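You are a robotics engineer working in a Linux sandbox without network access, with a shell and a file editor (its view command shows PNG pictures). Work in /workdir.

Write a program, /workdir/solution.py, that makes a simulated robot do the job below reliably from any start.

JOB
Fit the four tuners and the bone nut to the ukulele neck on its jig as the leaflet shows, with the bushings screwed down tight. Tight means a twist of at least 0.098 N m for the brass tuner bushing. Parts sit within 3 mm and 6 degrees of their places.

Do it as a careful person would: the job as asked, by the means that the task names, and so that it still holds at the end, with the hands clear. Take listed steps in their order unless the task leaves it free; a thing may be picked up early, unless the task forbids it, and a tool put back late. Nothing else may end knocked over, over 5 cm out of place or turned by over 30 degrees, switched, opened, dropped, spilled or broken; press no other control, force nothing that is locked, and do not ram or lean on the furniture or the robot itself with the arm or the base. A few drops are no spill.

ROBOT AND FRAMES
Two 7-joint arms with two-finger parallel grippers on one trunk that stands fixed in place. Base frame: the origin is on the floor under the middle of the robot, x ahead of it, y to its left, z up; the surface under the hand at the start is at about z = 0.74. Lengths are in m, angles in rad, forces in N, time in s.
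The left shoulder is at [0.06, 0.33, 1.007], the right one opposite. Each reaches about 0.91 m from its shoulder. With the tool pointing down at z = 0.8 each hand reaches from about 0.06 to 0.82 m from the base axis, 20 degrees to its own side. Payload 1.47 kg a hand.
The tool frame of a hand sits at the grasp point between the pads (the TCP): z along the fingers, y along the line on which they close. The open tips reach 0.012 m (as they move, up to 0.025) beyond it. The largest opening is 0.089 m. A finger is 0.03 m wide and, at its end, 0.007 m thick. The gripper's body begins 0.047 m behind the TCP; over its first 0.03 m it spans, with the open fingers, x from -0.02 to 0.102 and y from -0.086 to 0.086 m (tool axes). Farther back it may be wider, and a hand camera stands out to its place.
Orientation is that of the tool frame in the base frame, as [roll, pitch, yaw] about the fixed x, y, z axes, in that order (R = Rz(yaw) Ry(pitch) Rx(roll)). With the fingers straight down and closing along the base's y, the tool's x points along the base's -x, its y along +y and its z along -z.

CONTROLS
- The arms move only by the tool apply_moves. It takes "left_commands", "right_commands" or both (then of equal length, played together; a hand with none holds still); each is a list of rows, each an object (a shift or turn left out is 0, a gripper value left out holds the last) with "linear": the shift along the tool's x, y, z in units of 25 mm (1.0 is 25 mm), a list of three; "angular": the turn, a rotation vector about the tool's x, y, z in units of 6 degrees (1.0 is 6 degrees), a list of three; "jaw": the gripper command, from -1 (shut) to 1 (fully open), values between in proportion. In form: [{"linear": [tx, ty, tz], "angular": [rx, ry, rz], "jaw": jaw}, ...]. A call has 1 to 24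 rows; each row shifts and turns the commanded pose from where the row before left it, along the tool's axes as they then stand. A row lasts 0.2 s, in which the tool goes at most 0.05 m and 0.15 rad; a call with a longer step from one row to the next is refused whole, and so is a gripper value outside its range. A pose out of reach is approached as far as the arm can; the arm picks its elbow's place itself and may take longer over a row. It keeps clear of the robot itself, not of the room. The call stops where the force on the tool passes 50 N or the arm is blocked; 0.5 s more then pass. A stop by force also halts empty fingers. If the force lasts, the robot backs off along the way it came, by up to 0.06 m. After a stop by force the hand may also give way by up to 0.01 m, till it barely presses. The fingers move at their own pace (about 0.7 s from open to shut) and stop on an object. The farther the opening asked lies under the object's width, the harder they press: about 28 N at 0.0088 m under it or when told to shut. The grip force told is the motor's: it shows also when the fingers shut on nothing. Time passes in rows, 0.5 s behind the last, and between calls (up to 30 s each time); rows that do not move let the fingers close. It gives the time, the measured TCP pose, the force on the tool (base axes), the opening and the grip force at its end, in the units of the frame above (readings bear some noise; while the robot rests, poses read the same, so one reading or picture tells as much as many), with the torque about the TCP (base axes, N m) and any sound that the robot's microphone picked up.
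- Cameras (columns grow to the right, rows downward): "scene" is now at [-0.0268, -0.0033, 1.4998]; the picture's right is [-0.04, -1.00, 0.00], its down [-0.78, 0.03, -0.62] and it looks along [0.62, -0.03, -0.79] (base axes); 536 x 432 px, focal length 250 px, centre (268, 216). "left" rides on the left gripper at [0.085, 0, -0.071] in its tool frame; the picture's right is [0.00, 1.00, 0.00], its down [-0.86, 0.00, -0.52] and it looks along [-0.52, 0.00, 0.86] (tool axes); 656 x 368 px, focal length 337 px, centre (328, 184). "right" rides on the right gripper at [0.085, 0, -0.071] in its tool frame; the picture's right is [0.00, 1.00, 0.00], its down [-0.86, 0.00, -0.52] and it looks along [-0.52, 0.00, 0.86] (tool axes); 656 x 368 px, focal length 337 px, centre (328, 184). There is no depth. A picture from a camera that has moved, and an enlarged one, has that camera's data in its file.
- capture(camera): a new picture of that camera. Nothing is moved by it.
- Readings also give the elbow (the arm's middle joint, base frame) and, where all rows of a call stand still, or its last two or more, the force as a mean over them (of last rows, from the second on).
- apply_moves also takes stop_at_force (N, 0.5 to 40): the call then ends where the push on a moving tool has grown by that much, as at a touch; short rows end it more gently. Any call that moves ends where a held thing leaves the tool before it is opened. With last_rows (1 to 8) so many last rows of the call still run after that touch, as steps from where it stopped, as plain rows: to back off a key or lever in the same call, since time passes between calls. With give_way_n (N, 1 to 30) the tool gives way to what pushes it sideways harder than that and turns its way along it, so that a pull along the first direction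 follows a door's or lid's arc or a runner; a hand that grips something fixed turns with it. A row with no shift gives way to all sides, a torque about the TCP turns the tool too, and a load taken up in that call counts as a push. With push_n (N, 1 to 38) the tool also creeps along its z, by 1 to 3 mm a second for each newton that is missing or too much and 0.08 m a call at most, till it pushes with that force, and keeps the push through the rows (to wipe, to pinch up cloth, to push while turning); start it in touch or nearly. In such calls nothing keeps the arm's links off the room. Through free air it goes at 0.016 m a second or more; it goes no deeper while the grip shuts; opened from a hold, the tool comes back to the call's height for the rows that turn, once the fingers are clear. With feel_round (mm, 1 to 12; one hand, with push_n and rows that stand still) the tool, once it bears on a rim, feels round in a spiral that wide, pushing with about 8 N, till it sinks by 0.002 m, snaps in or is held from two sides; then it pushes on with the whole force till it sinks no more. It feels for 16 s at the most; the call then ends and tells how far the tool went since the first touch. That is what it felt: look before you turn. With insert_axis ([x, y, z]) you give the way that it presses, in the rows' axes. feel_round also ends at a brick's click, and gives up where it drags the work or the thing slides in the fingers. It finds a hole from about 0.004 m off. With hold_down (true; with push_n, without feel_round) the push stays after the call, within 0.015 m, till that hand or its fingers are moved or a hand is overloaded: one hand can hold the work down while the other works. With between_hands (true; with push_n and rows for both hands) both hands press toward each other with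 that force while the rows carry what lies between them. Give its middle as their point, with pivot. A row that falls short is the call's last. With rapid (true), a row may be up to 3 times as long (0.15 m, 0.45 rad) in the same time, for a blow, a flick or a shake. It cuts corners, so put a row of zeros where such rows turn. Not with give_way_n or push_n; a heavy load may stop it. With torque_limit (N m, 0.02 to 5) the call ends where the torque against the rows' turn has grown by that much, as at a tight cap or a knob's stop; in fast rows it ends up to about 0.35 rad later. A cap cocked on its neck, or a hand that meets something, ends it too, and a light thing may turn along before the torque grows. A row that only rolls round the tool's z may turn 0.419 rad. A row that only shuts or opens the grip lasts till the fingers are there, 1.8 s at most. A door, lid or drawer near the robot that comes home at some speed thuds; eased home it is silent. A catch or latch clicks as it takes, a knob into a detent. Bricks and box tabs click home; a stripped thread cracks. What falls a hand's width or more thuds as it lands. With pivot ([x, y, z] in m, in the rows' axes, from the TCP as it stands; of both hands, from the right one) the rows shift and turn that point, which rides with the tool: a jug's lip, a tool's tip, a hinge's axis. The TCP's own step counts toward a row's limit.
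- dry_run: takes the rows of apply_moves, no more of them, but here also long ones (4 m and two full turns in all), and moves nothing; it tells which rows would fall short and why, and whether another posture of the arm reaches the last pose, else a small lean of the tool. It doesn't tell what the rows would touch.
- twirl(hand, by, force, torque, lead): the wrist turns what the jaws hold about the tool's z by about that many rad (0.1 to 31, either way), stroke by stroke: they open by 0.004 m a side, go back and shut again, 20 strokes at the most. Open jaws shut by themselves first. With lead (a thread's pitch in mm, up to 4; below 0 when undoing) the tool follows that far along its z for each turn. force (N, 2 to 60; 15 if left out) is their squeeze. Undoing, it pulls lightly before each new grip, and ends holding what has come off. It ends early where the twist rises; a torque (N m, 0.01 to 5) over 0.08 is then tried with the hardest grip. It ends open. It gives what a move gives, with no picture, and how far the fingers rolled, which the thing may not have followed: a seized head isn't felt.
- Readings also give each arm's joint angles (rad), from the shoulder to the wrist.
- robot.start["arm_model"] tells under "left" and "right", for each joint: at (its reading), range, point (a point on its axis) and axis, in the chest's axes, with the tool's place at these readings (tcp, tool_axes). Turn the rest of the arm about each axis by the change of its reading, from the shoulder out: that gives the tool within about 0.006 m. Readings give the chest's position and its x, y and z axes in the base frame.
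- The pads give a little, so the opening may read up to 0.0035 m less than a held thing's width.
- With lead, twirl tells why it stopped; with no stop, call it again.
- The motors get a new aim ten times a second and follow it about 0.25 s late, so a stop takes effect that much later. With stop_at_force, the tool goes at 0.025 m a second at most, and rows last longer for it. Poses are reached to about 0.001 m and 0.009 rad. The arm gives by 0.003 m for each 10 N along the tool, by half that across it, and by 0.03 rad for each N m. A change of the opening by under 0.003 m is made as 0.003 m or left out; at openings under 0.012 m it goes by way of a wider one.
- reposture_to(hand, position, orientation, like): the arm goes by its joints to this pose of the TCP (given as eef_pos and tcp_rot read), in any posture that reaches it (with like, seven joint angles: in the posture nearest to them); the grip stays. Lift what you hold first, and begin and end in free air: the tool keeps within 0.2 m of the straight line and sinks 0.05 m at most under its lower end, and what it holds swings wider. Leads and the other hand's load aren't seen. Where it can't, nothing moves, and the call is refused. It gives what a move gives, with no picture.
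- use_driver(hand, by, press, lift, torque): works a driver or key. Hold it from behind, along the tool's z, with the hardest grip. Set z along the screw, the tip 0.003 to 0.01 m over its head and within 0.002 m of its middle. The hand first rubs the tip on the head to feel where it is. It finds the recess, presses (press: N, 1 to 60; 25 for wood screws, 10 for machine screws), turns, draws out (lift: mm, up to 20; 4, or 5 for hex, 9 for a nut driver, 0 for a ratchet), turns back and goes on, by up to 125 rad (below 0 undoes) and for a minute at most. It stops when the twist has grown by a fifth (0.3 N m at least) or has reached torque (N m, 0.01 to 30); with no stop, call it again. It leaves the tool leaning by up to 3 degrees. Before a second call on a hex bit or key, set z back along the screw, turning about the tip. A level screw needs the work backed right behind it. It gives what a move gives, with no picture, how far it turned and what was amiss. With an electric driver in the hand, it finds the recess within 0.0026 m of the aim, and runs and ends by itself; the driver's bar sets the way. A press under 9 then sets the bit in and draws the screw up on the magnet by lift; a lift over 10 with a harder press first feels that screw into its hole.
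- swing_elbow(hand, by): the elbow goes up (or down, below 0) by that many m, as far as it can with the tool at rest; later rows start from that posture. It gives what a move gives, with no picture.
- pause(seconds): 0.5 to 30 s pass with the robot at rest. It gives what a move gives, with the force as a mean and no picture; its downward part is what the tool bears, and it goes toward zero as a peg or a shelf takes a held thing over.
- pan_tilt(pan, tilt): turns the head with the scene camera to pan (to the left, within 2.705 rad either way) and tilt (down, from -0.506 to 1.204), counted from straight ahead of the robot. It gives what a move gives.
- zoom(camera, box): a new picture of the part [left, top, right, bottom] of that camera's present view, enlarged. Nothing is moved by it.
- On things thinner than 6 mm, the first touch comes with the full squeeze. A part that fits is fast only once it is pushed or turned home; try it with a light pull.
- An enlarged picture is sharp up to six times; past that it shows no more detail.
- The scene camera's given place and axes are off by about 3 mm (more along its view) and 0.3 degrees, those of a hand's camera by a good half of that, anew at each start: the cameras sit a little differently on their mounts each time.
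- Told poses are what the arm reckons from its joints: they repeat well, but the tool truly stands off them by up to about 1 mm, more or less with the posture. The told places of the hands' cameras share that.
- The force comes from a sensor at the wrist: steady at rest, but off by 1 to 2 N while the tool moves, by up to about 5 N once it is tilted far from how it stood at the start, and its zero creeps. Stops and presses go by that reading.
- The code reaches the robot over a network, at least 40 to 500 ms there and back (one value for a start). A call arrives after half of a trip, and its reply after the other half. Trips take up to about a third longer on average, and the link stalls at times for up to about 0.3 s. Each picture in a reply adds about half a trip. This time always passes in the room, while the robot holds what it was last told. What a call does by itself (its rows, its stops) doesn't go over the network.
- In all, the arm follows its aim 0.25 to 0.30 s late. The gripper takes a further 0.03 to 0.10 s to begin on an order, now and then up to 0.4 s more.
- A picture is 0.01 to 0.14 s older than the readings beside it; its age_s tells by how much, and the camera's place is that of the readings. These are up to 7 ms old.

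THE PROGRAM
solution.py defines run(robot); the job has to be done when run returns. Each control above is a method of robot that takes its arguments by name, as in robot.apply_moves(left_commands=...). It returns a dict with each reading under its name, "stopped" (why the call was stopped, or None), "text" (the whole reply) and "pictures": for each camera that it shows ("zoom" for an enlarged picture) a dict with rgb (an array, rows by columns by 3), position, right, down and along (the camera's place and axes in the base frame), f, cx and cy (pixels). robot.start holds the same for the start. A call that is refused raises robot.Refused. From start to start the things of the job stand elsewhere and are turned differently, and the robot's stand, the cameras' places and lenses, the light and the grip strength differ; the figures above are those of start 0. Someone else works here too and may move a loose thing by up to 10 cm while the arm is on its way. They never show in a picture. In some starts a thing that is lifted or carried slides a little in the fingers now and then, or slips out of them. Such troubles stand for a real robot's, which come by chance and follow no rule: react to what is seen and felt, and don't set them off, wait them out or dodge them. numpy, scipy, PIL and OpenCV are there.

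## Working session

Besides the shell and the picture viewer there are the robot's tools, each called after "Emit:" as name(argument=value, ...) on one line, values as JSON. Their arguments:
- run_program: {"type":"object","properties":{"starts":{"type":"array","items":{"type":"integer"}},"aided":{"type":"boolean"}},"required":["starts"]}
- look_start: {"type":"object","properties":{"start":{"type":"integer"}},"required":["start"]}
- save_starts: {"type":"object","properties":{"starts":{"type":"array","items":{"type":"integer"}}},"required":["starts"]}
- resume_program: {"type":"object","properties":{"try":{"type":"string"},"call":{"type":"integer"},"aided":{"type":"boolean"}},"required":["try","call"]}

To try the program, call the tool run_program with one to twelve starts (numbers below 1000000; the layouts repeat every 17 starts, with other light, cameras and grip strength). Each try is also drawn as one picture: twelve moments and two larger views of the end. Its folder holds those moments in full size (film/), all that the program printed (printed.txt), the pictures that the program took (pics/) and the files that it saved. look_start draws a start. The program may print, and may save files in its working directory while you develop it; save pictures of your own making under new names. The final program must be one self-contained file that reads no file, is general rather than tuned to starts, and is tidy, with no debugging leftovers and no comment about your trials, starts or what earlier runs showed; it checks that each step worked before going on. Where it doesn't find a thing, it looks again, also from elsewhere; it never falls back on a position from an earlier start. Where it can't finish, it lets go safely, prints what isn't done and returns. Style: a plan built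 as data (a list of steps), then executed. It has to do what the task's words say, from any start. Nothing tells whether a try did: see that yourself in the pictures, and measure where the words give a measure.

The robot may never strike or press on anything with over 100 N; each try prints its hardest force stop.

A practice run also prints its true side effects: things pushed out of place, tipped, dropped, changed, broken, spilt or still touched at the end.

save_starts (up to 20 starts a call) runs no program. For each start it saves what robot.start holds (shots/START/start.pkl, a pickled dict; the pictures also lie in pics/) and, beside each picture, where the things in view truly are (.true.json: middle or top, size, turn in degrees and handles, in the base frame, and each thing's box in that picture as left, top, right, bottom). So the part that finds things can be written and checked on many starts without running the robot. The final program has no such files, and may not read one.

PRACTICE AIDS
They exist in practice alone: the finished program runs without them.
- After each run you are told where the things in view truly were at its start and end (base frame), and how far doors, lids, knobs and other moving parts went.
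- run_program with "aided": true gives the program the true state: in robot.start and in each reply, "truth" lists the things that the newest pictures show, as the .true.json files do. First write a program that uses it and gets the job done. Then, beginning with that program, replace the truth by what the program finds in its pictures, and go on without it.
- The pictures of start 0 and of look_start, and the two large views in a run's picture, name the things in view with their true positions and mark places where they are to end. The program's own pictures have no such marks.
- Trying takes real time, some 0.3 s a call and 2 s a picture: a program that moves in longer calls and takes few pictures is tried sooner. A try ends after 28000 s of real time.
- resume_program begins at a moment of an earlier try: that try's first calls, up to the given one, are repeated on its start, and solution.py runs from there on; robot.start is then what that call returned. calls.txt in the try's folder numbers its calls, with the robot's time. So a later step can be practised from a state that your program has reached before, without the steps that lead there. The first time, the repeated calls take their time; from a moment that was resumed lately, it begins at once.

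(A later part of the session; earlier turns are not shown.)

```bash
cd /workdir && cat dev/dbg.py dev/ebase.py dev/e4.py dev/off.py dev/build.py dev/mont.py; python3 tab.py
```

```text
import json
from PIL import Image
np.set_printoptions(suppress=True, precision=2, linewidth=170)
def six(T): return np.r_[T[:3, 3].round(2), (rotvec(T) / DEG).round(1)].tolist()
N = {'pic': 0, 'call': 0}
_look, _call = Arm.look, Arm.call
def look(self, point, width, *a, **k):
    v = _look(self, point, width, *a, **k); N['pic'] += 1; N['call'] += 1
    v.name = f"p{N['pic']:03d}"
    Image.fromarray(v.rgb).save(v.name + '.png')
    json.dump(dict(pose=v.pose.tolist(), tool=self.pose.tolist(), f=v.focal, cx=v.centre[0] + .5, cy=v.centre[1] + .5, width=self.opening, side=self.side), open(v.name + '.json', 'w'))
    print('  pic', v.name)
    return v
def call(self, name, **k):
    r = _call(self, name, **k); N['call'] += 1
    opts = {a: b for a, b in k.items() if 'commands' not in a and a not in ('like', 'position', 'orientation', 'seconds')}
    if VERBOSE or r['stopped'] or opts:
        e = self.pose[:3, 3] - self.aim[:3, 3]
        print(f"  #{N['call']} {self.side[0]} {name} {opts or ''} at {self.pose[:3,3].round(1)} e {e} {rotvec(self.pose@inv(self.aim))/DEG} w {self.opening:.1f} F {self.read('force')}", r['stopped'] or '')
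        if name == 'twirl' or 'feel_round' in opts: print('     ', [l for l in r['text'].split('\n') if not l.startswith(('left_', 'right_', 'chest', 'head'))])
    return r
Arm.look, Arm.call = look, call
VERBOSE = True
def truth(robot, name):
    t = robot.start['truth']; t = t['things'] if isinstance(t, dict) else t
    return [x for x in t if x['name'] == name]
def upright(place, yaw): return frame(place, rot(yaw * Z))
def over(arm, pose, z=900):
    arm.move(frame((0, 0, max(0, z - arm.aim[2, 3]))) @ arm.aim)
    arm.move(frame((0, 0, max(0, z - pose[2, 3]))) @ pose)
    arm.move(pose)
SPEC = {'t': (TUNER, PI / 2, PI, 20, 5.5), 'b': (BUSHING, 0, PI / 3, 12, 6.0), 'n': (NUT, 0, PI, 6, 7.0)}
def grasp_of(kind, pose, yaw):
    sh, off, per, w, h = SPEC[kind]
    y0 = heading(pose[:3, 0]) + off
    return tool(pose[:3, 3] + (h + fingertip(w)) * Z, yaw + wrap(y0 - yaw, per))
def pick(arm, kind, pose, yaw):
    sh, off, per, w, h = SPEC[kind]
    g = grasp_of(kind, pose, yaw)
    arm.set_opening(60)
    over(arm, frame((0, 0, 60)) @ g); arm.rest()
    v = arm.look(moved(pose, sh.middle), 2.6 * sh.radius)
    yaws = [0, .35, -.35] if kind == 'b' else [0]
    m = max((fit_standing([v], sh, pose @ turned(a * Z), rise=.01) for a in yaws), key=lambda m: m.score)
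    print('pre', kind, six(m.pose), 'vs', six(pose), round(m.score, 2), m.count)
    g = grasp_of(kind, m.pose, lean_and_yaw(g)[1])
    arm.move(frame((0, 0, 45)) @ g, opening=w + 12)
    arm.move(g, 15, stop_at_force=8)
    arm.set_opening(0); arm.rest()
    held = inv(arm.pose) @ m.pose
    arm.shift((0, 0, 50), 20); arm.rest()
    v = arm.look(moved(arm.pose @ held, sh.middle), 2.6 * sh.radius)
    m2 = fit([(v, sh)], arm.pose @ held, (2, 1, .1), (.02, .02, .05), 2, axes=arm.pose[:3, :3])
    print('held', six(held), six(inv(arm.pose) @ m2.pose), round(m2.score, 2), m2.count)
    return inv(arm.pose) @ m2.pose
def put(arm, kind, held, goal):
    sh, off, per, w, h = SPEC[kind]
    g = goal @ inv(held)
    over(arm, frame((0, 0, 8)) @ g)
    arm.shift((0, 0, -12), 2, stop_at_force=3)
    arm.set_opening(w + 12); arm.shift((0, 0, 60))

def side_eye(p, yaw, lean):
    Rr = rot(yaw * Z) @ rot((CAMERA_LEAN - lean) * Y) @ DOWN
    return frame(np.array(p) - Rr @ CAMERA[:3, 3], Rr)
def show_side(L, R, held, sh, yaws):
    for yaw in yaws:
        over(L, tool((450, 100, 960), yaw), 960); L.rest()
        P = moved(L.pose @ held, sh.middle)
        R.move(side_eye(P + (0, -230, 0), PI / 2, PI / 2)); R.rest()
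        R.look(P, 2.4 * sh.radius); print('SIDE', six(L.pose @ held))
    R.look(P + (0, 0, 70), 260)
def settle(arm, goal):
    arm.move(goal, 6); out = []
    for k in range(4):
        arm.rest(); e = goal[:3, 3] - arm.pose[:3, 3]; out.append(e[:2].round(2).tolist())
        if norm(e[:2]) < 0.35: break
        arm.shift(e * (1, 1, 0))
    print('settle', out)
def level(goal, held, yaw=None):
    g = goal @ inv(held); g = tool(g[:3, 3], lean_and_yaw(g)[1] if yaw is None else yaw); g[:3, 3] += goal[:3, 3] - (g @ held)[:3, 3]; return g
def run(robot):
    global VERBOSE; VERBOSE = False
    rd = dict(robot.start); L, R = Arm(robot, 'left', rd), Arm(robot, 'right', rd)
    for a in (L, R):
        a.straighten(tool((420, a.sign * 200, 1080), a.sign * .1))
        a.move(tool((340, a.sign * 170, 960), 0, .45)); print('cal', a.calibrate(), six(inv(CAMERA) @ a.mount))
        a.move(tool((380, a.sign * 380, 1030), a.sign * .8), opening=89)
    R.straighten(tool((400, -250, 1030), PI / 2))
    c = np.array([575, 112, 758.]); J = frame(c + (39.5, 136.5, 0))
    B = []
    for i, (x, y, a) in enumerate([(602, 40, -118), (602, 118, -39)]):
        held = pick(L, 'b', upright((x, y, 758), a * DEG), 0)
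        B.append(upright((380, 160 + 50 * i, 740), heading((L.pose @ held)[:3, 0]))); put(L, 'b', held, B[-1])
    for k, ((x, y, z, a), hole) in enumerate(zip([(420, 16, 740, 165), (422, 75, 740, -123), (558, 99, 758, -180), (684, 47, 758, -150)], HOLES)):
        a *= DEG; p = upright(np.array([x, y, z]) - 13.5 * np.array([-np.sin(a), np.cos(a), 0]), a)
        held = pick(L, 't', p, 0)
        if k == 0:
            show_side(L, R, held, TUNER, (PI / 2, PI, 1.5 * PI)); R.move(tool((400, -250, 1030), PI / 2))
        seat = upright((*hole, 0), -np.sign(hole[0]) * PI / 2)
        over(L, frame((0, 0, 14)) @ level(J @ seat, held), 850); L.rest()
        v = L.look(J[:3, 3] + 12 * Z, 130); v.covers.append((TUNER, L.pose @ held))
        m = fit_standing([v], PLATE, J, 2, .01); print('plate', six(m.pose), round(m.score, 2), m.count); J = m.pose
        goal = J @ seat
        settle(L, frame((0, 0, 6)) @ level(goal, held))
        L.shift((0, 0, -9), 2, stop_at_force=3); L.rest()
        print('tuner-goal', six(inv(goal) @ L.pose @ held))
        if (L.pose @ held)[2, 3] > goal[2, 3] + 2:
            L.play([L.aim] * 3, push_n=8, feel_round=3); print('tuner-goal', six(inv(goal) @ L.pose @ held))
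        L.set_opening(30); L.shift((0, 0, 60))
    Nk = frame((494.5, 248.5, 768))
    L.set_opening(70)
    over(L, tool(moved(Nk, (0, -50, 130)), -PI / 2)); L.rest()
    v = L.look(moved(Nk, (0, -30, 12)), 200)
    m = fit_standing([v], NECK, Nk, 4, .01); print('neck', six(m.pose), m.score, m.count); Nk = m.pose
    g = Nk @ tool((0, -100, 2 + fingertip(38)), -PI / 2)
    L.move(frame((0, 0, 40)) @ g, opening=52); L.move(g, 15, stop_at_force=8)
    L.set_opening(0); L.rest(); held = inv(L.pose) @ Nk
    L.shift((0, 0, 45), 8); L.move(frame((0, 0, 48)) @ J @ inv(held), 10); L.rest()
    v = L.look(moved(L.pose @ held, (0, -60, 12)), 200)
    m = fit([(v, NECK)], L.pose @ held, (2, 2, .1), (.02, .02, .05), 2); print('held', six(inv(held) @ inv(L.pose) @ m.pose), m.score, m.count); held = inv(L.pose) @ m.pose
    L.move(frame((0, 0, 8)) @ level(J, held), 3, stop_at_force=5); L.rest()
    print('neck-goal', six(inv(J) @ L.pose @ held))
    L.set_opening(52); L.shift((0, 0, 60))
    Nk = J @ frame((0, 0, 12))
    over(L, tool(moved(Nk, (0, 0, 110)), -PI / 2)); L.rest()
    v = L.look(moved(Nk, (0, -10, 12)), 160)
    m = fit_standing([v], NECK, Nk, 2, .01); print('neck', six(inv(J) @ m.pose), m.score, m.count); Nk = m.pose
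    for b, hole in zip(B, (HOLES[2], HOLES[3])):
        held = pick(L, 'b', b, 0)
        goal = Nk @ upright((*hole, 28), 0)
        g = level(goal, held, PI / 2 if b is B[0] else PI)
        over(L, frame((0, 0, 12)) @ g, 860); settle(L, frame((0, 0, 3)) @ g)
        L.look(goal[:3, 3], 60)
        R.move(side_eye((330, 130, 880), .4, 1.25)); R.rest()
        L.shift((0, 0, -26), 2, stop_at_force=4); L.rest()
        print('bush-neck', six(inv(goal) @ L.pose @ held), six(inv(Nk) @ L.pose @ held))
        R.look(goal[:3, 3] - 8 * Z, 50)
        if b is B[1]:
            L.set_opening(20); L.rest(); R.look(goal[:3, 3] - 8 * Z, 50)
        for k in range(5):
            r = L.call('twirl', hand='left', by=6.28, lead=1.0, torque=0.13); L.aim = L.pose; L.rest()
            R.look(goal[:3, 3] - 8 * Z, 50)
            if r['stopped']: break
        L.shift((0, 0, 50)); L.rest(); L.look(goal[:3, 3] - 10 * Z, 60)
        R.move(tool((400, -250, 1030), PI / 2))
    R.move(tool((330, -400, 1030), PI / 2))
    held = pick(L, 'n', upright((566, -110, 740), 10 * DEG), 0)
    show_side(L, R, held, NUT, (PI / 2, PI)); R.move(tool((400, -250, 1030), PI / 2))
    goal = Nk @ upright((0, SLOT_Y, 12), 0)
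    over(L, frame((0, 0, 20)) @ level(goal, held), 860); L.rest()
    v = L.look(goal[:3, 3], 120); v.covers.append((NUT, L.pose @ held))
    m = fit_standing([v], NECK, Nk, 2, .01); print('neck', six(inv(J) @ m.pose), m.score, m.count); Nk = m.pose
    goal = Nk @ upright((0, SLOT_Y, 12), 0)
    settle(L, frame((0, 0, 8.5)) @ level(goal, held))
    R.move(side_eye((330, 183, 850), 0, 1.4)); R.rest(); R.look(goal[:3, 3] + 5 * Z, 50)
    L.shift((0, 0, -12), 2, stop_at_force=4); L.rest(); print('nut-goal', six(inv(goal) @ L.pose @ held)); R.look(goal[:3, 3] + 5 * Z, 50)
    L.set_opening(18); L.shift((0, 0, 40)); L.rest(); L.look(goal[:3, 3], 70); R.look(goal[:3, 3] + 5 * Z, 50)
    R.move(tool((400, -250, 1030), PI / 2))
"""offline helpers: exec the src modules, load saved views"""
import glob, json, pickle, sys, time
from PIL import Image
for f in sorted(glob.glob('/workdir/src/*.py')): exec(compile(open(f).read(), f, 'exec'))
NOMINAL = frame((85, 0, -71), rot(-0.5435 * Y) @ rot(PI / 2 * Z))
def load(f, mount=None):
    j = json.load(open(f + '.json')); j['rgb'] = np.array(Image.open(f + '.png').convert('RGB'))
    if 'pose' in j and mount is None: pose = np.array(j['pose'])
    else:
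        tool = np.array(j['tool']) if 'tool' in j else frame(np.array(j['tcp']) * 1000, np.array(j['rot']))
        pose = tool @ (NOMINAL if mount is None else mount)
    v = View(j, pose); v.j = j; v.name = f
    return v
def draw(view, items, scale=1.0, outline_only=False):
    im = cv2.resize(view.rgb, None, fx=scale, fy=scale, interpolation=cv2.INTER_AREA if scale < 1 else cv2.INTER_CUBIC)
    for shape, pose in items:
        p, s, g, w = edge_gaps(view, shape, pose, 0.5, outline_only)
        for u, ww in zip(view.pixels(p), w * np.exp(-.5 * (g / .45) ** 2)):
            a, b = np.round((u + .5) * scale - .5).astype(int); im[b:b + 2, a:a + 2] = (0, 255, 0) if ww > .4 else (255, 0, 255)
    return im
def sheet(ims, out='v/a.png', cols=2):
    h = max(i.shape[0] for i in ims); w = max(i.shape[1] for i in ims)
    ims = [np.pad(i, ((0, h - i.shape[0]), (0, w - i.shape[1]), (0, 0))) for i in ims]
    while len(ims) % cols: ims.append(ims[0] * 0)
    Image.fromarray(np.vstack([np.hstack(ims[i:i + cols]) for i in range(0, len(ims), cols)])).save(out)
def six(T): return np.r_[T[:3, 3].round(2), (rotvec(T) / DEG).round(2)].tolist()
import glob,sys
src=''.join(open(f).read() for f in sorted(glob.glob('/workdir/src/*.py')))
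for f in sys.argv[1:]: src+='\n\n'+open(f).read()
open('/workdir/solution.py','w').write(src); compile(src,'s','exec'); print(len(src.splitlines()),'lines')
import sys
from PIL import Image, ImageDraw
def mont(files, out, cols=2, rot=0, scale=1.0, label=True):
    ims=[Image.open(f).convert('RGB') for f in files]
    if rot: ims=[i.rotate(rot,expand=True) for i in ims]
    if scale!=1: ims=[i.resize((int(i.width*scale),int(i.height*scale)),Image.LANCZOS) for i in ims]
    w=max(i.width for i in ims);h=max(i.height for i in ims)
    rows=(len(ims)+cols-1)//cols
    M=Image.new('RGB',(w*cols,h*rows))
    for k,i in enumerate(ims):
        if label: ImageDraw.Draw(i).text((3,3),files[k].split('/')[-1],fill=(255,0,255))
        M.paste(i,((k%cols)*w,(k//cols)*h))
    M.save(out)
if __name__=='__main__':
    mont(sys.argv[5:],sys.argv[1],int(sys.argv[2]),int(sys.argv[3]),float(sys.argv[4]))
--- 0 [0.4174, 0.2005, 1.0468] [0.4507, -0.1048, 1.0479] [-0.044, 0.904] [-0.0001, -0.0, 1.0069] [249.6, 337.0, 337.0]
   brass tuner bushing [0.592, 0.165, 0.764] -118.0 0 [0.758, 0.769]
   brass tuner bushing [0.594, -0.12, 0.764] 82.0 0 [0.758, 0.769]
   brass tuner bushing [0.614, 0.028, 0.764] 83.0 0 [0.758, 0.769]
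   brass tuner bushing [0.674, 0.093, 0.764] -150.0 0 [0.758, 0.769]
   tuner jig board [0.575, 0.012, 0.755] -90.0 0 [0.74, 0.771]
   ukulele neck [0.495, 0.012, 0.777] -90.0 0 [0.768, 0.787]
   ukulele tuner [0.436, 0.072, 0.76] 18.0 0 [0.74, 0.78]
   ukulele tuner [0.558, -0.077, 0.778] -180.0 0 [0.758, 0.798]
   ukulele tuner [0.587, 0.069, 0.778] 81.0 0 [0.758, 0.798]
   ukulele tuner [0.722, -0.051, 0.75] -62.0 90 [0.74, 0.76]
   white bone nut [0.701, -0.213, 0.745] 14.0 0 [0.74, 0.751]
   others: ['brass baseplate', 'cream pickup cover', 'polishing cloth', 'wound coil']
--- 1 [0.4052, 0.2241, 1.0507] [0.4484, -0.1119, 1.045] [0.258, 0.962] [0.0, 0.0001, 1.007] [205.1, 337.0, 337.0]
   brass tuner bushing [0.602, 0.04, 0.764] -88.0 0 [0.758, 0.769]
   brass tuner bushing [0.602, 0.118, 0.764] -9.0 0 [0.758, 0.769]
   brass tuner bushing [0.656, -0.115, 0.746] -29.0 180 [0.74, 0.752]
   brass tuner bushing [0.703, -0.034, 0.746] -109.0 0 [0.74, 0.751]
   tuner jig board [0.575, 0.112, 0.755] -90.0 0 [0.74, 0.771]
   ukulele neck [0.495, 0.113, 0.777] -90.0 0 [0.768, 0.787]
   ukulele tuner [0.42, 0.016, 0.76] 165.0 0 [0.74, 0.78]
   ukulele tuner [0.422, 0.075, 0.76] -123.0 0 [0.74, 0.78]
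   ukulele tuner [0.558, 0.099, 0.778] -180.0 0 [0.758, 0.798]
   ukulele tuner [0.684, 0.047, 0.778] -150.0 0 [0.758, 0.798]
   white bone nut [0.566, -0.11, 0.745] 100.0 0 [0.74, 0.751]
   others: ['brass baseplate', 'cream pickup cover', 'polishing cloth', 'wound coil']
--- 2 [0.423, 0.1876, 1.0543] [0.3943, -0.2418, 1.0842] [-0.017, 0.93] [-0.0003, -0.0001, 1.007] [255.7, 337.0, 337.0]
   brass tuner bushing [0.596, -0.179, 0.764] 105.0 0 [0.758, 0.769]
   brass tuner bushing [0.61, -0.03, 0.764] 58.0 0 [0.758, 0.769]
   brass tuner bushing [0.63, -0.108, 0.764] 28.0 0 [0.758, 0.769]
   brass tuner bushing [0.673, -0.123, 0.764] -7.0 0 [0.758, 0.769]
   tuner jig board [0.575, 0.012, 0.755] -90.0 0 [0.74, 0.771]
   ukulele neck [0.495, 0.013, 0.777] -90.0 0 [0.768, 0.787]
   ukulele tuner [0.403, 0.004, 0.76] 76.0 0 [0.74, 0.78]
   ukulele tuner [0.558, 0.074, 0.778] -180.0 0 [0.758, 0.798]
   ukulele tuner [0.573, -0.086, 0.778] -145.0 0 [0.758, 0.798]
   ukulele tuner [0.606, 0.077, 0.778] -16.0 0 [0.758, 0.798]
   white bone nut [0.698, 0.073, 0.745] -166.0 0 [0.74, 0.751]
   others: ['brass baseplate', 'polishing cloth', 'wax tin', 'wound coil']
--- 3 [0.5315, 0.0905, 0.9853] [0.3978, -0.237, 1.0761] [-0.157, 0.923] [0.0001, -0.0001, 1.0068] [245.5, 337.0, 337.0]
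   brass tuner bushing [0.618, -0.072, 0.764] 143.0 0 [0.758, 0.769]
   brass tuner bushing [0.633, -0.222, 0.764] 46.0 0 [0.758, 0.769]
   brass tuner bushing [0.679, -0.028, 0.764] 24.0 0 [0.758, 0.769]
   brass tuner bushing [0.697, -0.175, 0.746] -120.0 0 [0.74, 0.751]
   tuner jig board [0.575, -0.038, 0.755] -90.0 0 [0.74, 0.771]
   ukulele neck [0.495, -0.037, 0.777] -90.0 0 [0.768, 0.787]
   ukulele neck leaflet [0.865, -0.052, 0.873] -91.0 0 [0.74, 1.005]
   ukulele tuner [0.408, -0.072, 0.76] -131.0 0 [0.74, 0.78]
   ukulele tuner [0.558, 0.024, 0.778] -180.0 0 [0.758, 0.798]
   ukulele tuner [0.584, -0.076, 0.778] 175.0 0 [0.758, 0.798]
   ukulele tuner [0.713, -0.11, 0.76] -127.0 0 [0.74, 0.78]
   white bone nut [0.626, -0.023, 0.763] -107.0 0 [0.758, 0.769]
   others: ['brass baseplate', 'polishing cloth', 'wax tin', 'white spray cap']
--- 4 [0.4296, 0.1728, 1.0136] [0.4337, -0.1624, 1.0462] [0.049, 0.721] [-0.0, 0.0, 1.007] [234.1, 337.0, 337.0]
   brass tuner bushing [0.616, -0.211, 0.747] -54.0 104 [0.738, 0.756]
   brass tuner bushing [0.701, -0.106, 0.764] 103.0 0 [0.758, 0.769]
   brass tuner bushing [0.728, -0.051, 0.764] -174.0 0 [0.758, 0.769]
   tuner jig board [0.675, 0.012, 0.755] -90.0 0 [0.74, 0.771]
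   ukulele neck [0.595, 0.013, 0.777] -90.0 0 [0.768, 0.787]
   ukulele tuner [0.507, 0.009, 0.76] 122.0 0 [0.74, 0.78]
   ukulele tuner [0.658, -0.001, 0.778] -180.0 0 [0.758, 0.798]
   ukulele tuner [0.658, 0.074, 0.778] -180.0 0 [0.758, 0.798]
   ukulele tuner [0.721, 0.04, 0.778] -89.0 0 [0.758, 0.798]
   white bone nut [0.701, 0.001, 0.763] -60.0 0 [0.758, 0.769]
   others: ['brass baseplate', 'polishing cloth', 'wound coil']
--- 5 [0.4247, 0.184, 1.0727] [0.4361, -0.1531, 1.0654] [-0.077, 0.888] [-0.0, -0.0002, 1.007] [218.7, 337.0, 337.0]
   brass tuner bushing [0.638, -0.205, 0.747] -178.0 96 [0.736, 0.757]
   brass tuner bushing [0.651, 0.165, 0.764] 13.0 0 [0.758, 0.769]
   brass tuner bushing [0.699, -0.07, 0.764] 28.0 0 [0.758, 0.769]
   brass tuner bushing [0.722, -0.142, 0.764] 163.0 0 [0.758, 0.769]
   tuner jig board [0.625, 0.012, 0.755] -90.0 0 [0.74, 0.771]
   ukulele neck [0.545, 0.013, 0.777] -90.0 0 [0.768, 0.787]
   ukulele tuner [0.465, -0.041, 0.76] -141.0 0 [0.74, 0.78]
   ukulele tuner [0.609, -0.06, 0.778] -136.0 0 [0.758, 0.798]
   ukulele tuner [0.632, 0.076, 0.778] 139.0 0 [0.758, 0.798]
   ukulele tuner [0.672, -0.022, 0.778] -150.0 0 [0.758, 0.798]
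   white bone nut [0.707, -0.205, 0.758] -168.0 55 [0.74, 0.776]
   others: ['brass baseplate', 'polishing cloth', 'wound coil']
--- 6 [0.382, 0.0822, 1.0728] [0.3932, -0.2446, 1.0835] [-0.051, 0.895] [-0.0, 0.0, 1.007] [243.8, 337.0, 337.0]
   brass tuner bushing [0.627, 0.052, 0.764] -170.0 0 [0.758, 0.769]
   brass tuner bushing [0.67, -0.139, 0.764] 129.0 0 [0.758, 0.769]
   brass tuner bushing [0.672, -0.184, 0.764] 25.0 0 [0.758, 0.769]
   brass tuner bushing [0.73, -0.034, 0.764] 48.0 0 [0.758, 0.769]
   tuner jig board [0.625, -0.088, 0.755] -90.0 0 [0.74, 0.771]
   ukulele neck [0.545, -0.087, 0.777] -90.0 0 [0.768, 0.787]
   ukulele tuner [0.458, -0.141, 0.76] -5.0 0 [0.74, 0.78]
   ukulele tuner [0.614, -0.001, 0.778] -115.0 0 [0.758, 0.798]
   ukulele tuner [0.63, -0.118, 0.778] 4.0 0 [0.758, 0.798]
   ukulele tuner [0.755, -0.288, 0.76] -4.0 0 [0.74, 0.78]
   white bone nut [0.662, -0.292, 0.763] 76.0 0 [0.758, 0.769]
   others: ['brass baseplate', 'polishing cloth', 'wound coil']
--- 7 [0.3819, 0.0867, 1.0671] [0.3835, -0.2587, 1.0572] [-0.155, 0.869] [-0.0, -0.0001, 1.007] [265.6, 337.0, 337.0]
   brass tuner bushing [0.563, -0.24, 0.764] 7.0 0 [0.758, 0.769]
   brass tuner bushing [0.602, -0.077, 0.764] 148.0 0 [0.758, 0.769]
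   brass tuner bushing [0.613, -0.018, 0.764] -45.0 0 [0.758, 0.769]
   brass tuner bushing [0.636, -0.271, 0.764] 1.0 0 [0.758, 0.769]
   tuner jig board [0.575, -0.088, 0.755] -90.0 0 [0.74, 0.771]
   ukulele neck [0.495, -0.087, 0.777] -90.0 0 [0.768, 0.787]
   ukulele tuner [0.4, -0.144, 0.76] 144.0 0 [0.74, 0.78]
   ukulele tuner [0.401, -0.067, 0.76] 16.0 0 [0.74, 0.78]
   ukulele tuner [0.557, -0.345, 0.762] -5.0 90 [0.74, 0.785]
   ukulele tuner [0.558, -0.176, 0.778] -180.0 0 [0.758, 0.798]
   white bone nut [0.647, -0.313, 0.755] -165.0 33 [0.74, 0.769]
   others: ['brass baseplate', 'polishing cloth', 'wound coil']
--- 8 [0.4572, 0.2094, 1.0386] [0.4471, -0.1197, 1.0336] [-0.023, 0.939] [-0.0001, -0.0, 1.0071] [212.0, 337.0, 337.0]
   brass tuner bushing [0.572, 0.172, 0.764] -60.0 0 [0.758, 0.769]
   brass tuner bushing [0.632, 0.062, 0.764] -46.0 0 [0.758, 0.769]
   brass tuner bushing [0.678, 0.036, 0.764] 126.0 0 [0.758, 0.769]
   brass tuner bushing [0.707, -0.061, 0.746] -143.0 0 [0.74, 0.751]
   tuner jig board [0.575, 0.012, 0.755] -90.0 0 [0.74, 0.771]
   ukulele neck [0.495, 0.012, 0.777] -90.0 0 [0.768, 0.787]
   ukulele tuner [0.391, 0.0, 0.76] 141.0 0 [0.74, 0.78]
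   ukulele tuner [0.558, 0.073, 0.778] -180.0 0 [0.758, 0.798]
   ukulele tuner [0.585, -0.012, 0.778] -96.0 0 [0.758, 0.798]
   ukulele tuner [0.622, -0.1, 0.778] -138.0 0 [0.758, 0.798]
   white bone nut [0.68, -0.193, 0.763] -177.0 0 [0.758, 0.769]
   others: ['brass baseplate', 'polishing cloth', 'wax tin', 'wound coil']
--- 9 [0.3904, 0.2498, 1.0731] [0.4452, -0.1272, 1.0614] [0.236, 0.73] [0.0, 0.0, 1.0069] [213.7, 337.0, 337.0]
   brass tuner bushing [0.603, 0.166, 0.764] 98.0 0 [0.758, 0.769]
   brass tuner bushing [0.656, 0.256, 0.764] 139.0 0 [0.758, 0.769]
   brass tuner bushing [0.695, -0.1, 0.746] 79.0 0 [0.74, 0.751]
   tuner jig board [0.575, 0.112, 0.755] -90.0 0 [0.74, 0.771]
   ukulele neck [0.495, 0.113, 0.777] -90.0 0 [0.768, 0.787]
   ukulele tuner [0.558, 0.024, 0.778] -180.0 0 [0.758, 0.798]
   ukulele tuner [0.558, 0.099, 0.778] -180.0 0 [0.758, 0.798]
   ukulele tuner [0.558, 0.174, 0.778] -180.0 0 [0.758, 0.798]
   ukulele tuner [0.656, 0.011, 0.778] 106.0 0 [0.758, 0.798]
   white bone nut [0.634, -0.088, 0.763] -110.0 0 [0.758, 0.769]
   others: ['brass baseplate', 'cream pickup cover', 'polishing cloth', 'wound coil']
--- 10 [0.3738, 0.1166, 1.0791] [0.5586, -0.2973, 1.0175] [0.106, 0.813] [0.0, 0.0001, 1.0071] [249.0, 337.0, 337.0]
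   brass tuner bushing [0.677, -0.064, 0.764] 113.0 0 [0.758, 0.769]
   brass tuner bushing [0.701, -0.029, 0.764] -7.0 0 [0.758, 0.769]
   brass tuner bushing [0.712, 0.022, 0.764] 128.0 0 [0.758, 0.769]
   brass tuner bushing [0.734, 0.088, 0.764] 118.0 0 [0.758, 0.769]
   tuner jig board [0.625, -0.038, 0.755] -90.0 0 [0.74, 0.771]
   ukulele neck [0.545, -0.037, 0.777] -90.0 0 [0.768, 0.787]
   ukulele tuner [0.477, -0.054, 0.76] 70.0 0 [0.74, 0.78]
   ukulele tuner [0.482, 0.026, 0.76] -22.0 0 [0.74, 0.78]
   ukulele tuner [0.626, -0.122, 0.778] -151.0 0 [0.758, 0.798]
   ukulele tuner [0.675, -0.12, 0.778] -167.0 0 [0.758, 0.798]
   white bone nut [0.579, -0.26, 0.755] 166.0 38 [0.74, 0.771]
   others: ['brass baseplate', 'cream pickup cover', 'polishing cloth', 'wound coil']
--- 11 [0.4271, 0.1783, 1.0091] [0.4214, -0.1915, 1.0161] [0.094, 0.721] [0.0001, 0.0001, 1.007] [210.7, 337.0, 337.0]
   brass tuner bushing [0.665, -0.034, 0.764] 142.0 0 [0.758, 0.769]
   brass tuner bushing [0.685, 0.009, 0.764] 75.0 0 [0.758, 0.769]
   brass tuner bushing [0.719, 0.058, 0.764] -74.0 0 [0.758, 0.769]
   brass tuner bushing [0.724, -0.24, 0.764] -83.0 0 [0.758, 0.769]
   tuner jig board [0.625, -0.038, 0.755] -90.0 0 [0.74, 0.771]
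   ukulele neck [0.545, -0.037, 0.777] -90.0 0 [0.768, 0.787]
   ukulele tuner [0.473, -0.043, 0.76] 64.0 0 [0.74, 0.78]
   ukulele tuner [0.603, -0.138, 0.778] 10.0 0 [0.758, 0.798]
   ukulele tuner [0.62, 0.044, 0.778] -45.0 0 [0.758, 0.798]
   ukulele tuner [0.691, -0.115, 0.778] 77.0 0 [0.758, 0.798]
   white bone nut [0.734, -0.018, 0.763] -34.0 0 [0.758, 0.769]
   others: ['brass baseplate', 'polishing cloth', 'wax tin', 'wound coil']
--- 12 [0.389, 0.2509, 1.0688] [0.4411, -0.1385, 0.9883] [-0.01, 0.902] [0.0001, 0.0001, 1.0072] [210.6, 337.0, 337.0]
   brass tuner bushing [0.603, 0.189, 0.764] 139.0 0 [0.758, 0.769]
   brass tuner bushing [0.704, 0.085, 0.764] -132.0 0 [0.758, 0.769]
   brass tuner bushing [0.724, 0.169, 0.764] -50.0 0 [0.758, 0.769]
   brass tuner bushing [0.755, 0.122, 0.746] -120.0 180 [0.74, 0.752]
   tuner jig board [0.625, 0.062, 0.755] -90.0 0 [0.74, 0.771]
   ukulele neck [0.545, 0.062, 0.777] -90.0 0 [0.768, 0.787]
   ukulele tuner [0.473, 0.079, 0.76] -137.0 0 [0.74, 0.78]
   ukulele tuner [0.608, 0.048, 0.778] -180.0 0 [0.758, 0.798]
   ukulele tuner [0.634, 0.108, 0.778] 90.0 0 [0.758, 0.798]
   ukulele tuner [0.773, 0.025, 0.75] -87.0 90 [0.74, 0.76]
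   white bone nut [0.661, 0.06, 0.763] -53.0 0 [0.758, 0.769]
   others: ['brass baseplate', 'cream pickup cover', 'polishing cloth', 'wound coil']
--- 13 [0.4372, 0.1526, 1.0045] [0.4282, -0.1762, 1.0079] [-0.087, 0.915] [0.0002, 0.0001, 1.007] [201.6, 337.0, 337.0]
   brass tuner bushing [0.623, 0.072, 0.764] -144.0 0 [0.758, 0.769]
   brass tuner bushing [0.634, -0.07, 0.764] 7.0 0 [0.758, 0.769]
   brass tuner bushing [0.638, -0.013, 0.764] 159.0 0 [0.758, 0.769]
   brass tuner bushing [0.706, -0.087, 0.746] -151.0 0 [0.74, 0.751]
   tuner jig board [0.575, 0.012, 0.755] -90.0 0 [0.74, 0.771]
   ukulele neck [0.495, 0.013, 0.777] -90.0 0 [0.768, 0.787]
   ukulele tuner [0.427, -0.062, 0.76] -127.0 0 [0.74, 0.78]
   ukulele tuner [0.558, -0.001, 0.778] -180.0 0 [0.758, 0.798]
   ukulele tuner [0.587, -0.064, 0.778] -108.0 0 [0.758, 0.798]
   ukulele tuner [0.597, -0.225, 0.75] -169.0 90 [0.74, 0.76]
   white bone nut [0.702, -0.177, 0.743] 10.0 90 [0.74, 0.746]
   others: ['brass baseplate', 'cream pickup cover', 'polishing cloth', 'wound coil']
--- 14 [0.4325, 0.1646, 1.0025] [0.4223, -0.1897, 1.0079] [0.009, 0.953] [0.0001, -0.0001, 1.0071] [260.8, 337.0, 337.0]
   brass tuner bushing [0.629, -0.04, 0.764] 123.0 0 [0.758, 0.769]
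   brass tuner bushing [0.631, 0.012, 0.764] 38.0 0 [0.758, 0.769]
   brass tuner bushing [0.652, 0.085, 0.764] -42.0 0 [0.758, 0.769]
   brass tuner bushing [0.697, -0.107, 0.746] -136.0 0 [0.74, 0.751]
   tuner jig board [0.575, -0.038, 0.755] -90.0 0 [0.74, 0.771]
   ukulele neck [0.495, -0.037, 0.777] -90.0 0 [0.768, 0.787]
   ukulele tuner [0.425, -0.11, 0.76] 125.0 0 [0.74, 0.78]
   ukulele tuner [0.558, 0.024, 0.778] -180.0 0 [0.758, 0.798]
   ukulele tuner [0.579, -0.113, 0.778] 137.0 0 [0.758, 0.798]
   ukulele tuner [0.58, -0.235, 0.778] -6.0 0 [0.758, 0.798]
   white bone nut [0.681, -0.236, 0.763] 170.0 0 [0.758, 0.769]
   others: ['brass baseplate', 'polishing cloth', 'wax tin', 'wound coil']
--- 15 [0.4262, 0.1804, 1.016] [0.42, -0.1949, 1.0441] [-0.11, 0.909] [0.0, -0.0001, 1.0071] [275.8, 337.0, 337.0]
   brass tuner bushing [0.563, 0.089, 0.764] -66.0 0 [0.758, 0.769]
   brass tuner bushing [0.621, -0.032, 0.764] 36.0 0 [0.758, 0.769]
   brass tuner bushing [0.634, -0.132, 0.764] -76.0 0 [0.758, 0.769]
   brass tuner bushing [0.676, 0.06, 0.764] -105.0 0 [0.758, 0.769]
   tuner jig board [0.575, -0.038, 0.755] -90.0 0 [0.74, 0.771]
   ukulele neck [0.495, -0.037, 0.777] -90.0 0 [0.768, 0.787]
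   ukulele tuner [0.426, -0.136, 0.76] 174.0 0 [0.74, 0.78]
   ukulele tuner [0.558, -0.126, 0.778] -180.0 0 [0.758, 0.798]
   ukulele tuner [0.558, 0.024, 0.778] -180.0 0 [0.758, 0.798]
   ukulele tuner [0.64, -0.237, 0.778] 100.0 0 [0.758, 0.798]
   white bone nut [0.685, -0.062, 0.763] -48.0 0 [0.758, 0.769]
   others: ['brass baseplate', 'polishing cloth', 'wax tin', 'wound coil']
--- 16 [0.4449, 0.1275, 1.0409] [0.4337, -0.1612, 1.0733] [0.005, 0.93] [-0.0, -0.0001, 1.0071] [249.7, 337.0, 337.0]
   brass tuner bushing [0.639, 0.05, 0.764] 91.0 0 [0.758, 0.769]
   brass tuner bushing [0.654, -0.098, 0.764] -75.0 0 [0.758, 0.769]
   brass tuner bushing [0.675, 0.115, 0.764] -70.0 0 [0.758, 0.769]
   brass tuner bushing [0.705, -0.061, 0.746] -61.0 180 [0.74, 0.752]
   tuner jig board [0.575, 0.012, 0.755] -90.0 0 [0.74, 0.771]
   ukulele neck [0.495, 0.013, 0.777] -90.0 0 [0.768, 0.787]
   ukulele tuner [0.397, -0.016, 0.76] 61.0 0 [0.74, 0.78]
   ukulele tuner [0.558, -0.001, 0.778] -180.0 0 [0.758, 0.798]
   ukulele tuner [0.559, 0.073, 0.778] -15.0 0 [0.758, 0.798]
   ukulele tuner [0.622, -0.046, 0.778] -12.0 0 [0.758, 0.798]
   white bone nut [0.701, -0.217, 0.745] 48.0 0 [0.74, 0.751]
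   others: ['brass baseplate', 'polishing cloth', 'wax tin', 'wound coil']
```

View /workdir/start0/pics/000_scene.png

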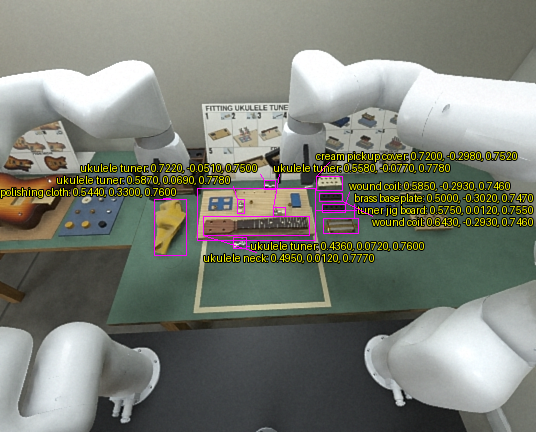

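```bash
cd /workdir && ls runs runs/008_start5 && python3 dev/mont.py v/a.png 2 0 1 runs/008_start5/left_wide.png runs/008_start5/right_wide.png runs/008_start5/left_f0.png runs/008_start5/left_f1.png && python3 -c "
from PIL import Image
for n in ['left_wide','left_f0','left_s0']: print(Image.open('runs/008_start5/%s.png'%n).size)"; cat dev/e3.py dev/e2.py
```

```text
runs:
002_start1
003_start0
004_start0
005_start2
006_start13
007_start4
008_start0
008_start1
008_start10
008_start11
008_start12
008_start13
008_start16
008_start2
008_start3
008_start4
008_start5
008_start7
009_start1
010_start1
011_start1
012_start18
012_start35

runs/008_start5:
calls.txt
film
film.png
left_f0.json
left_f0.png
left_f1.json
left_f1.png
left_f2.json
left_f2.png
left_s0.json
left_s0.png
left_s1.json
left_s1.png
left_s2.json
left_s2.png
left_s3.json
left_s3.png
left_s4.json
left_s4.png
left_s5.json
left_s5.png
left_wide.json
left_wide.png
pics
printed.txt
right_f0.json
right_f0.png
right_f1.json
right_f1.png
right_f2.json
right_f2.png
right_s0.json
right_s0.png
right_s1.json
right_s1.png
right_s2.json
right_s2.png
right_s3.json
right_s3.png
right_s4.json
right_s4.png
right_s5.json
right_s5.png
right_wide.json
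right_wide.png
solution.py
truth.json
(656, 368)
(656, 368)
(656, 368)
def run(robot):
    L, R = begin(robot)
    R.straighten(tool((400, -250, 1030), PI / 2))
    L.set_opening(70)
    Nk = frame((612.2, 247.6, 770))
    over(L, tool(moved(Nk, (0, 0, 110)), -PI / 2)); L.rest()
    v = L.look(moved(Nk, (0, -10, 12)), 160)
    m = fit_standing([v], NECK, Nk, 4, .01); print('neck', six(m.pose), m.score, m.count); Nk = m.pose
    R.move(side_eye((400, 130, 900), .5, 1.2)); R.rest(); R.look(Nk[:3, 3] + 15 * Z, 90); R.look(Nk[:3, 3] + (0, -130, 10), 160)
    R.move(tool((400, -250, 1030), PI / 2))
    held = pick(L, 'b', upright((379, 161, 740), -118 * DEG), 0)
    show_side(L, R, held, BUSHING, (PI / 2, PI))
    R.move(tool((400, -250, 1030), PI / 2))
    goal = Nk @ upright((*HOLES[2], 28), 0)
    g = tool(goal[:3, 3], PI); g[:3, 3] += goal[:3, 3] - (g @ held)[:3, 3]
    over(L, frame((0, 0, 5)) @ g); L.rest()
    L.look(goal[:3, 3], 60)
    R.move(side_eye((380, 130, 880), .5, 1.25)); R.rest(); R.look(goal[:3, 3] - 5 * Z, 50)
    L.move(frame((0, 0, -22)) @ g, 2, stop_at_force=3); L.rest()
    print('bush-neck', six(inv(Nk) @ L.pose @ held))
    L.look(goal[:3, 3] - 10 * Z, 60); R.look(goal[:3, 3] - 5 * Z, 50)
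    for k in range(3):
        r = L.call('twirl', hand='left', by=6.28, lead=1.0, torque=0.13); L.aim = L.pose; L.rest()
        R.look(goal[:3, 3] - 5 * Z, 50); L.look(goal[:3, 3] - 10 * Z, 60)
def run(robot):
    L, R = begin(robot)
    R.move(tool((400, -250, 1030), -PI / 2))
    a = 60 * DEG; p = upright(np.array([576, 194, 758]) - 13.5 * np.array([-np.sin(a), np.cos(a), 0]), a)
    held = pick(L, 't', p, PI)
    show_side(L, R, held, TUNER, (PI / 2, PI, 1.5 * PI))
    R.move(tool((400, -250, 1030), -PI / 2))
    J = frame((613.2, 247.5, 758)); hole = HOLES[2]
    goal = J @ upright((*hole, 0), PI / 2)
    g = goal @ inv(held); over(L, frame((0, 0, 12)) @ g); L.rest()
    v = L.look(goal[:3, 3] + 12 * Z, 110); v.covers.append((TUNER, L.pose @ held))
    m = fit_standing([v], PLATE, J, 2, .01); print('plate', six(m.pose), m.score, m.count); J = m.pose
    goal = J @ upright((*hole, 0), PI / 2)
    L.move(frame((0, 0, -3)) @ goal @ inv(held), 2, stop_at_force=4); L.rest()
    print('tuner-goal', six(inv(goal) @ L.pose @ held))
    if (L.pose @ held)[2, 3] > goal[2, 3] + 2:
        L.play([L.aim] * 3, push_n=8, feel_round=3); print('tuner-goal', six(inv(goal) @ L.pose @ held))
    L.set_opening(30); L.shift((0, 0, 70)); L.rest()
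    v = L.look(J[:3, 3] + 12 * Z, 140)
    for hole in HOLES:
        goal = J @ upright((*hole, 0), -np.sign(hole[0]) * PI / 2)
        m = fit_standing([v], TUNER, goal, 2, .01); print('placed', six(inv(J) @ m.pose), m.score)
    Nk = frame((494.5, 248.5, 768))
    L.set_opening(70)
    over(L, tool(moved(Nk, (0, -50, 130)), -PI / 2)); L.rest()
    v = L.look(moved(Nk, (0, -30, 12)), 200)
    m = fit_standing([v], NECK, Nk, 4, .01); print('neck', six(m.pose), m.score, m.count); Nk = m.pose
    g = Nk @ tool((0, -100, 2 + fingertip(38)), -PI / 2)
    L.move(frame((0, 0, 40)) @ g, opening=52); L.move(g, 15, stop_at_force=8); L.rest()
    v = L.look(moved(Nk, (0, -60, 12)), 200)
    m = fit_standing([v], NECK, Nk, 2, .01); print('neck', six(m.pose), m.score, m.count)
    t0 = L.read('torque'); L.set_opening(0); L.rest(); held = inv(L.pose) @ Nk
    L.shift((0, 0, 45), 8); L.rest(); print('torque', t0, L.readings['left_torque'])
    for k in range(2):
        v = L.look(moved(L.pose @ held, (0, -60, 12)), 200)
        m = fit([(v, NECK)], L.pose @ held, (2, 2, 2), (.05, .05, .05), 2); print('held', six(inv(held) @ inv(L.pose) @ m.pose), m.score, m.count)
        L.rest(5)
    L.move(frame((0, 0, 48)) @ J @ inv(held), 10); L.rest()
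    v = L.look(moved(L.pose @ held, (0, -60, 12)), 200)
    m = fit([(v, NECK)], L.pose @ held, (2, 2, 2), (.05, .05, .05), 2); print('held', six(inv(held) @ inv(L.pose) @ m.pose), m.score, m.count)
    R.move(side_eye((380, 60, 900), PI + .5, 1.2)); R.rest()
    R.look(J[:3, 3] + 30 * Z, 130); R.look(J[:3, 3] + (0, -150, 40), 200)
    L.move(frame((0, 0, 8)) @ J @ inv(held), 3, stop_at_force=5); L.rest()
    print('neck-goal', six(inv(J) @ L.pose @ held))
    R.look(J[:3, 3] + 30 * Z, 130)
    L.set_opening(52); L.shift((0, 0, 60)); R.rest()
    R.look(J[:3, 3] + 30 * Z, 130); R.look(J[:3, 3] + (0, -150, 20), 200)
    R.move(tool((400, -250, 1030), -PI / 2))
```

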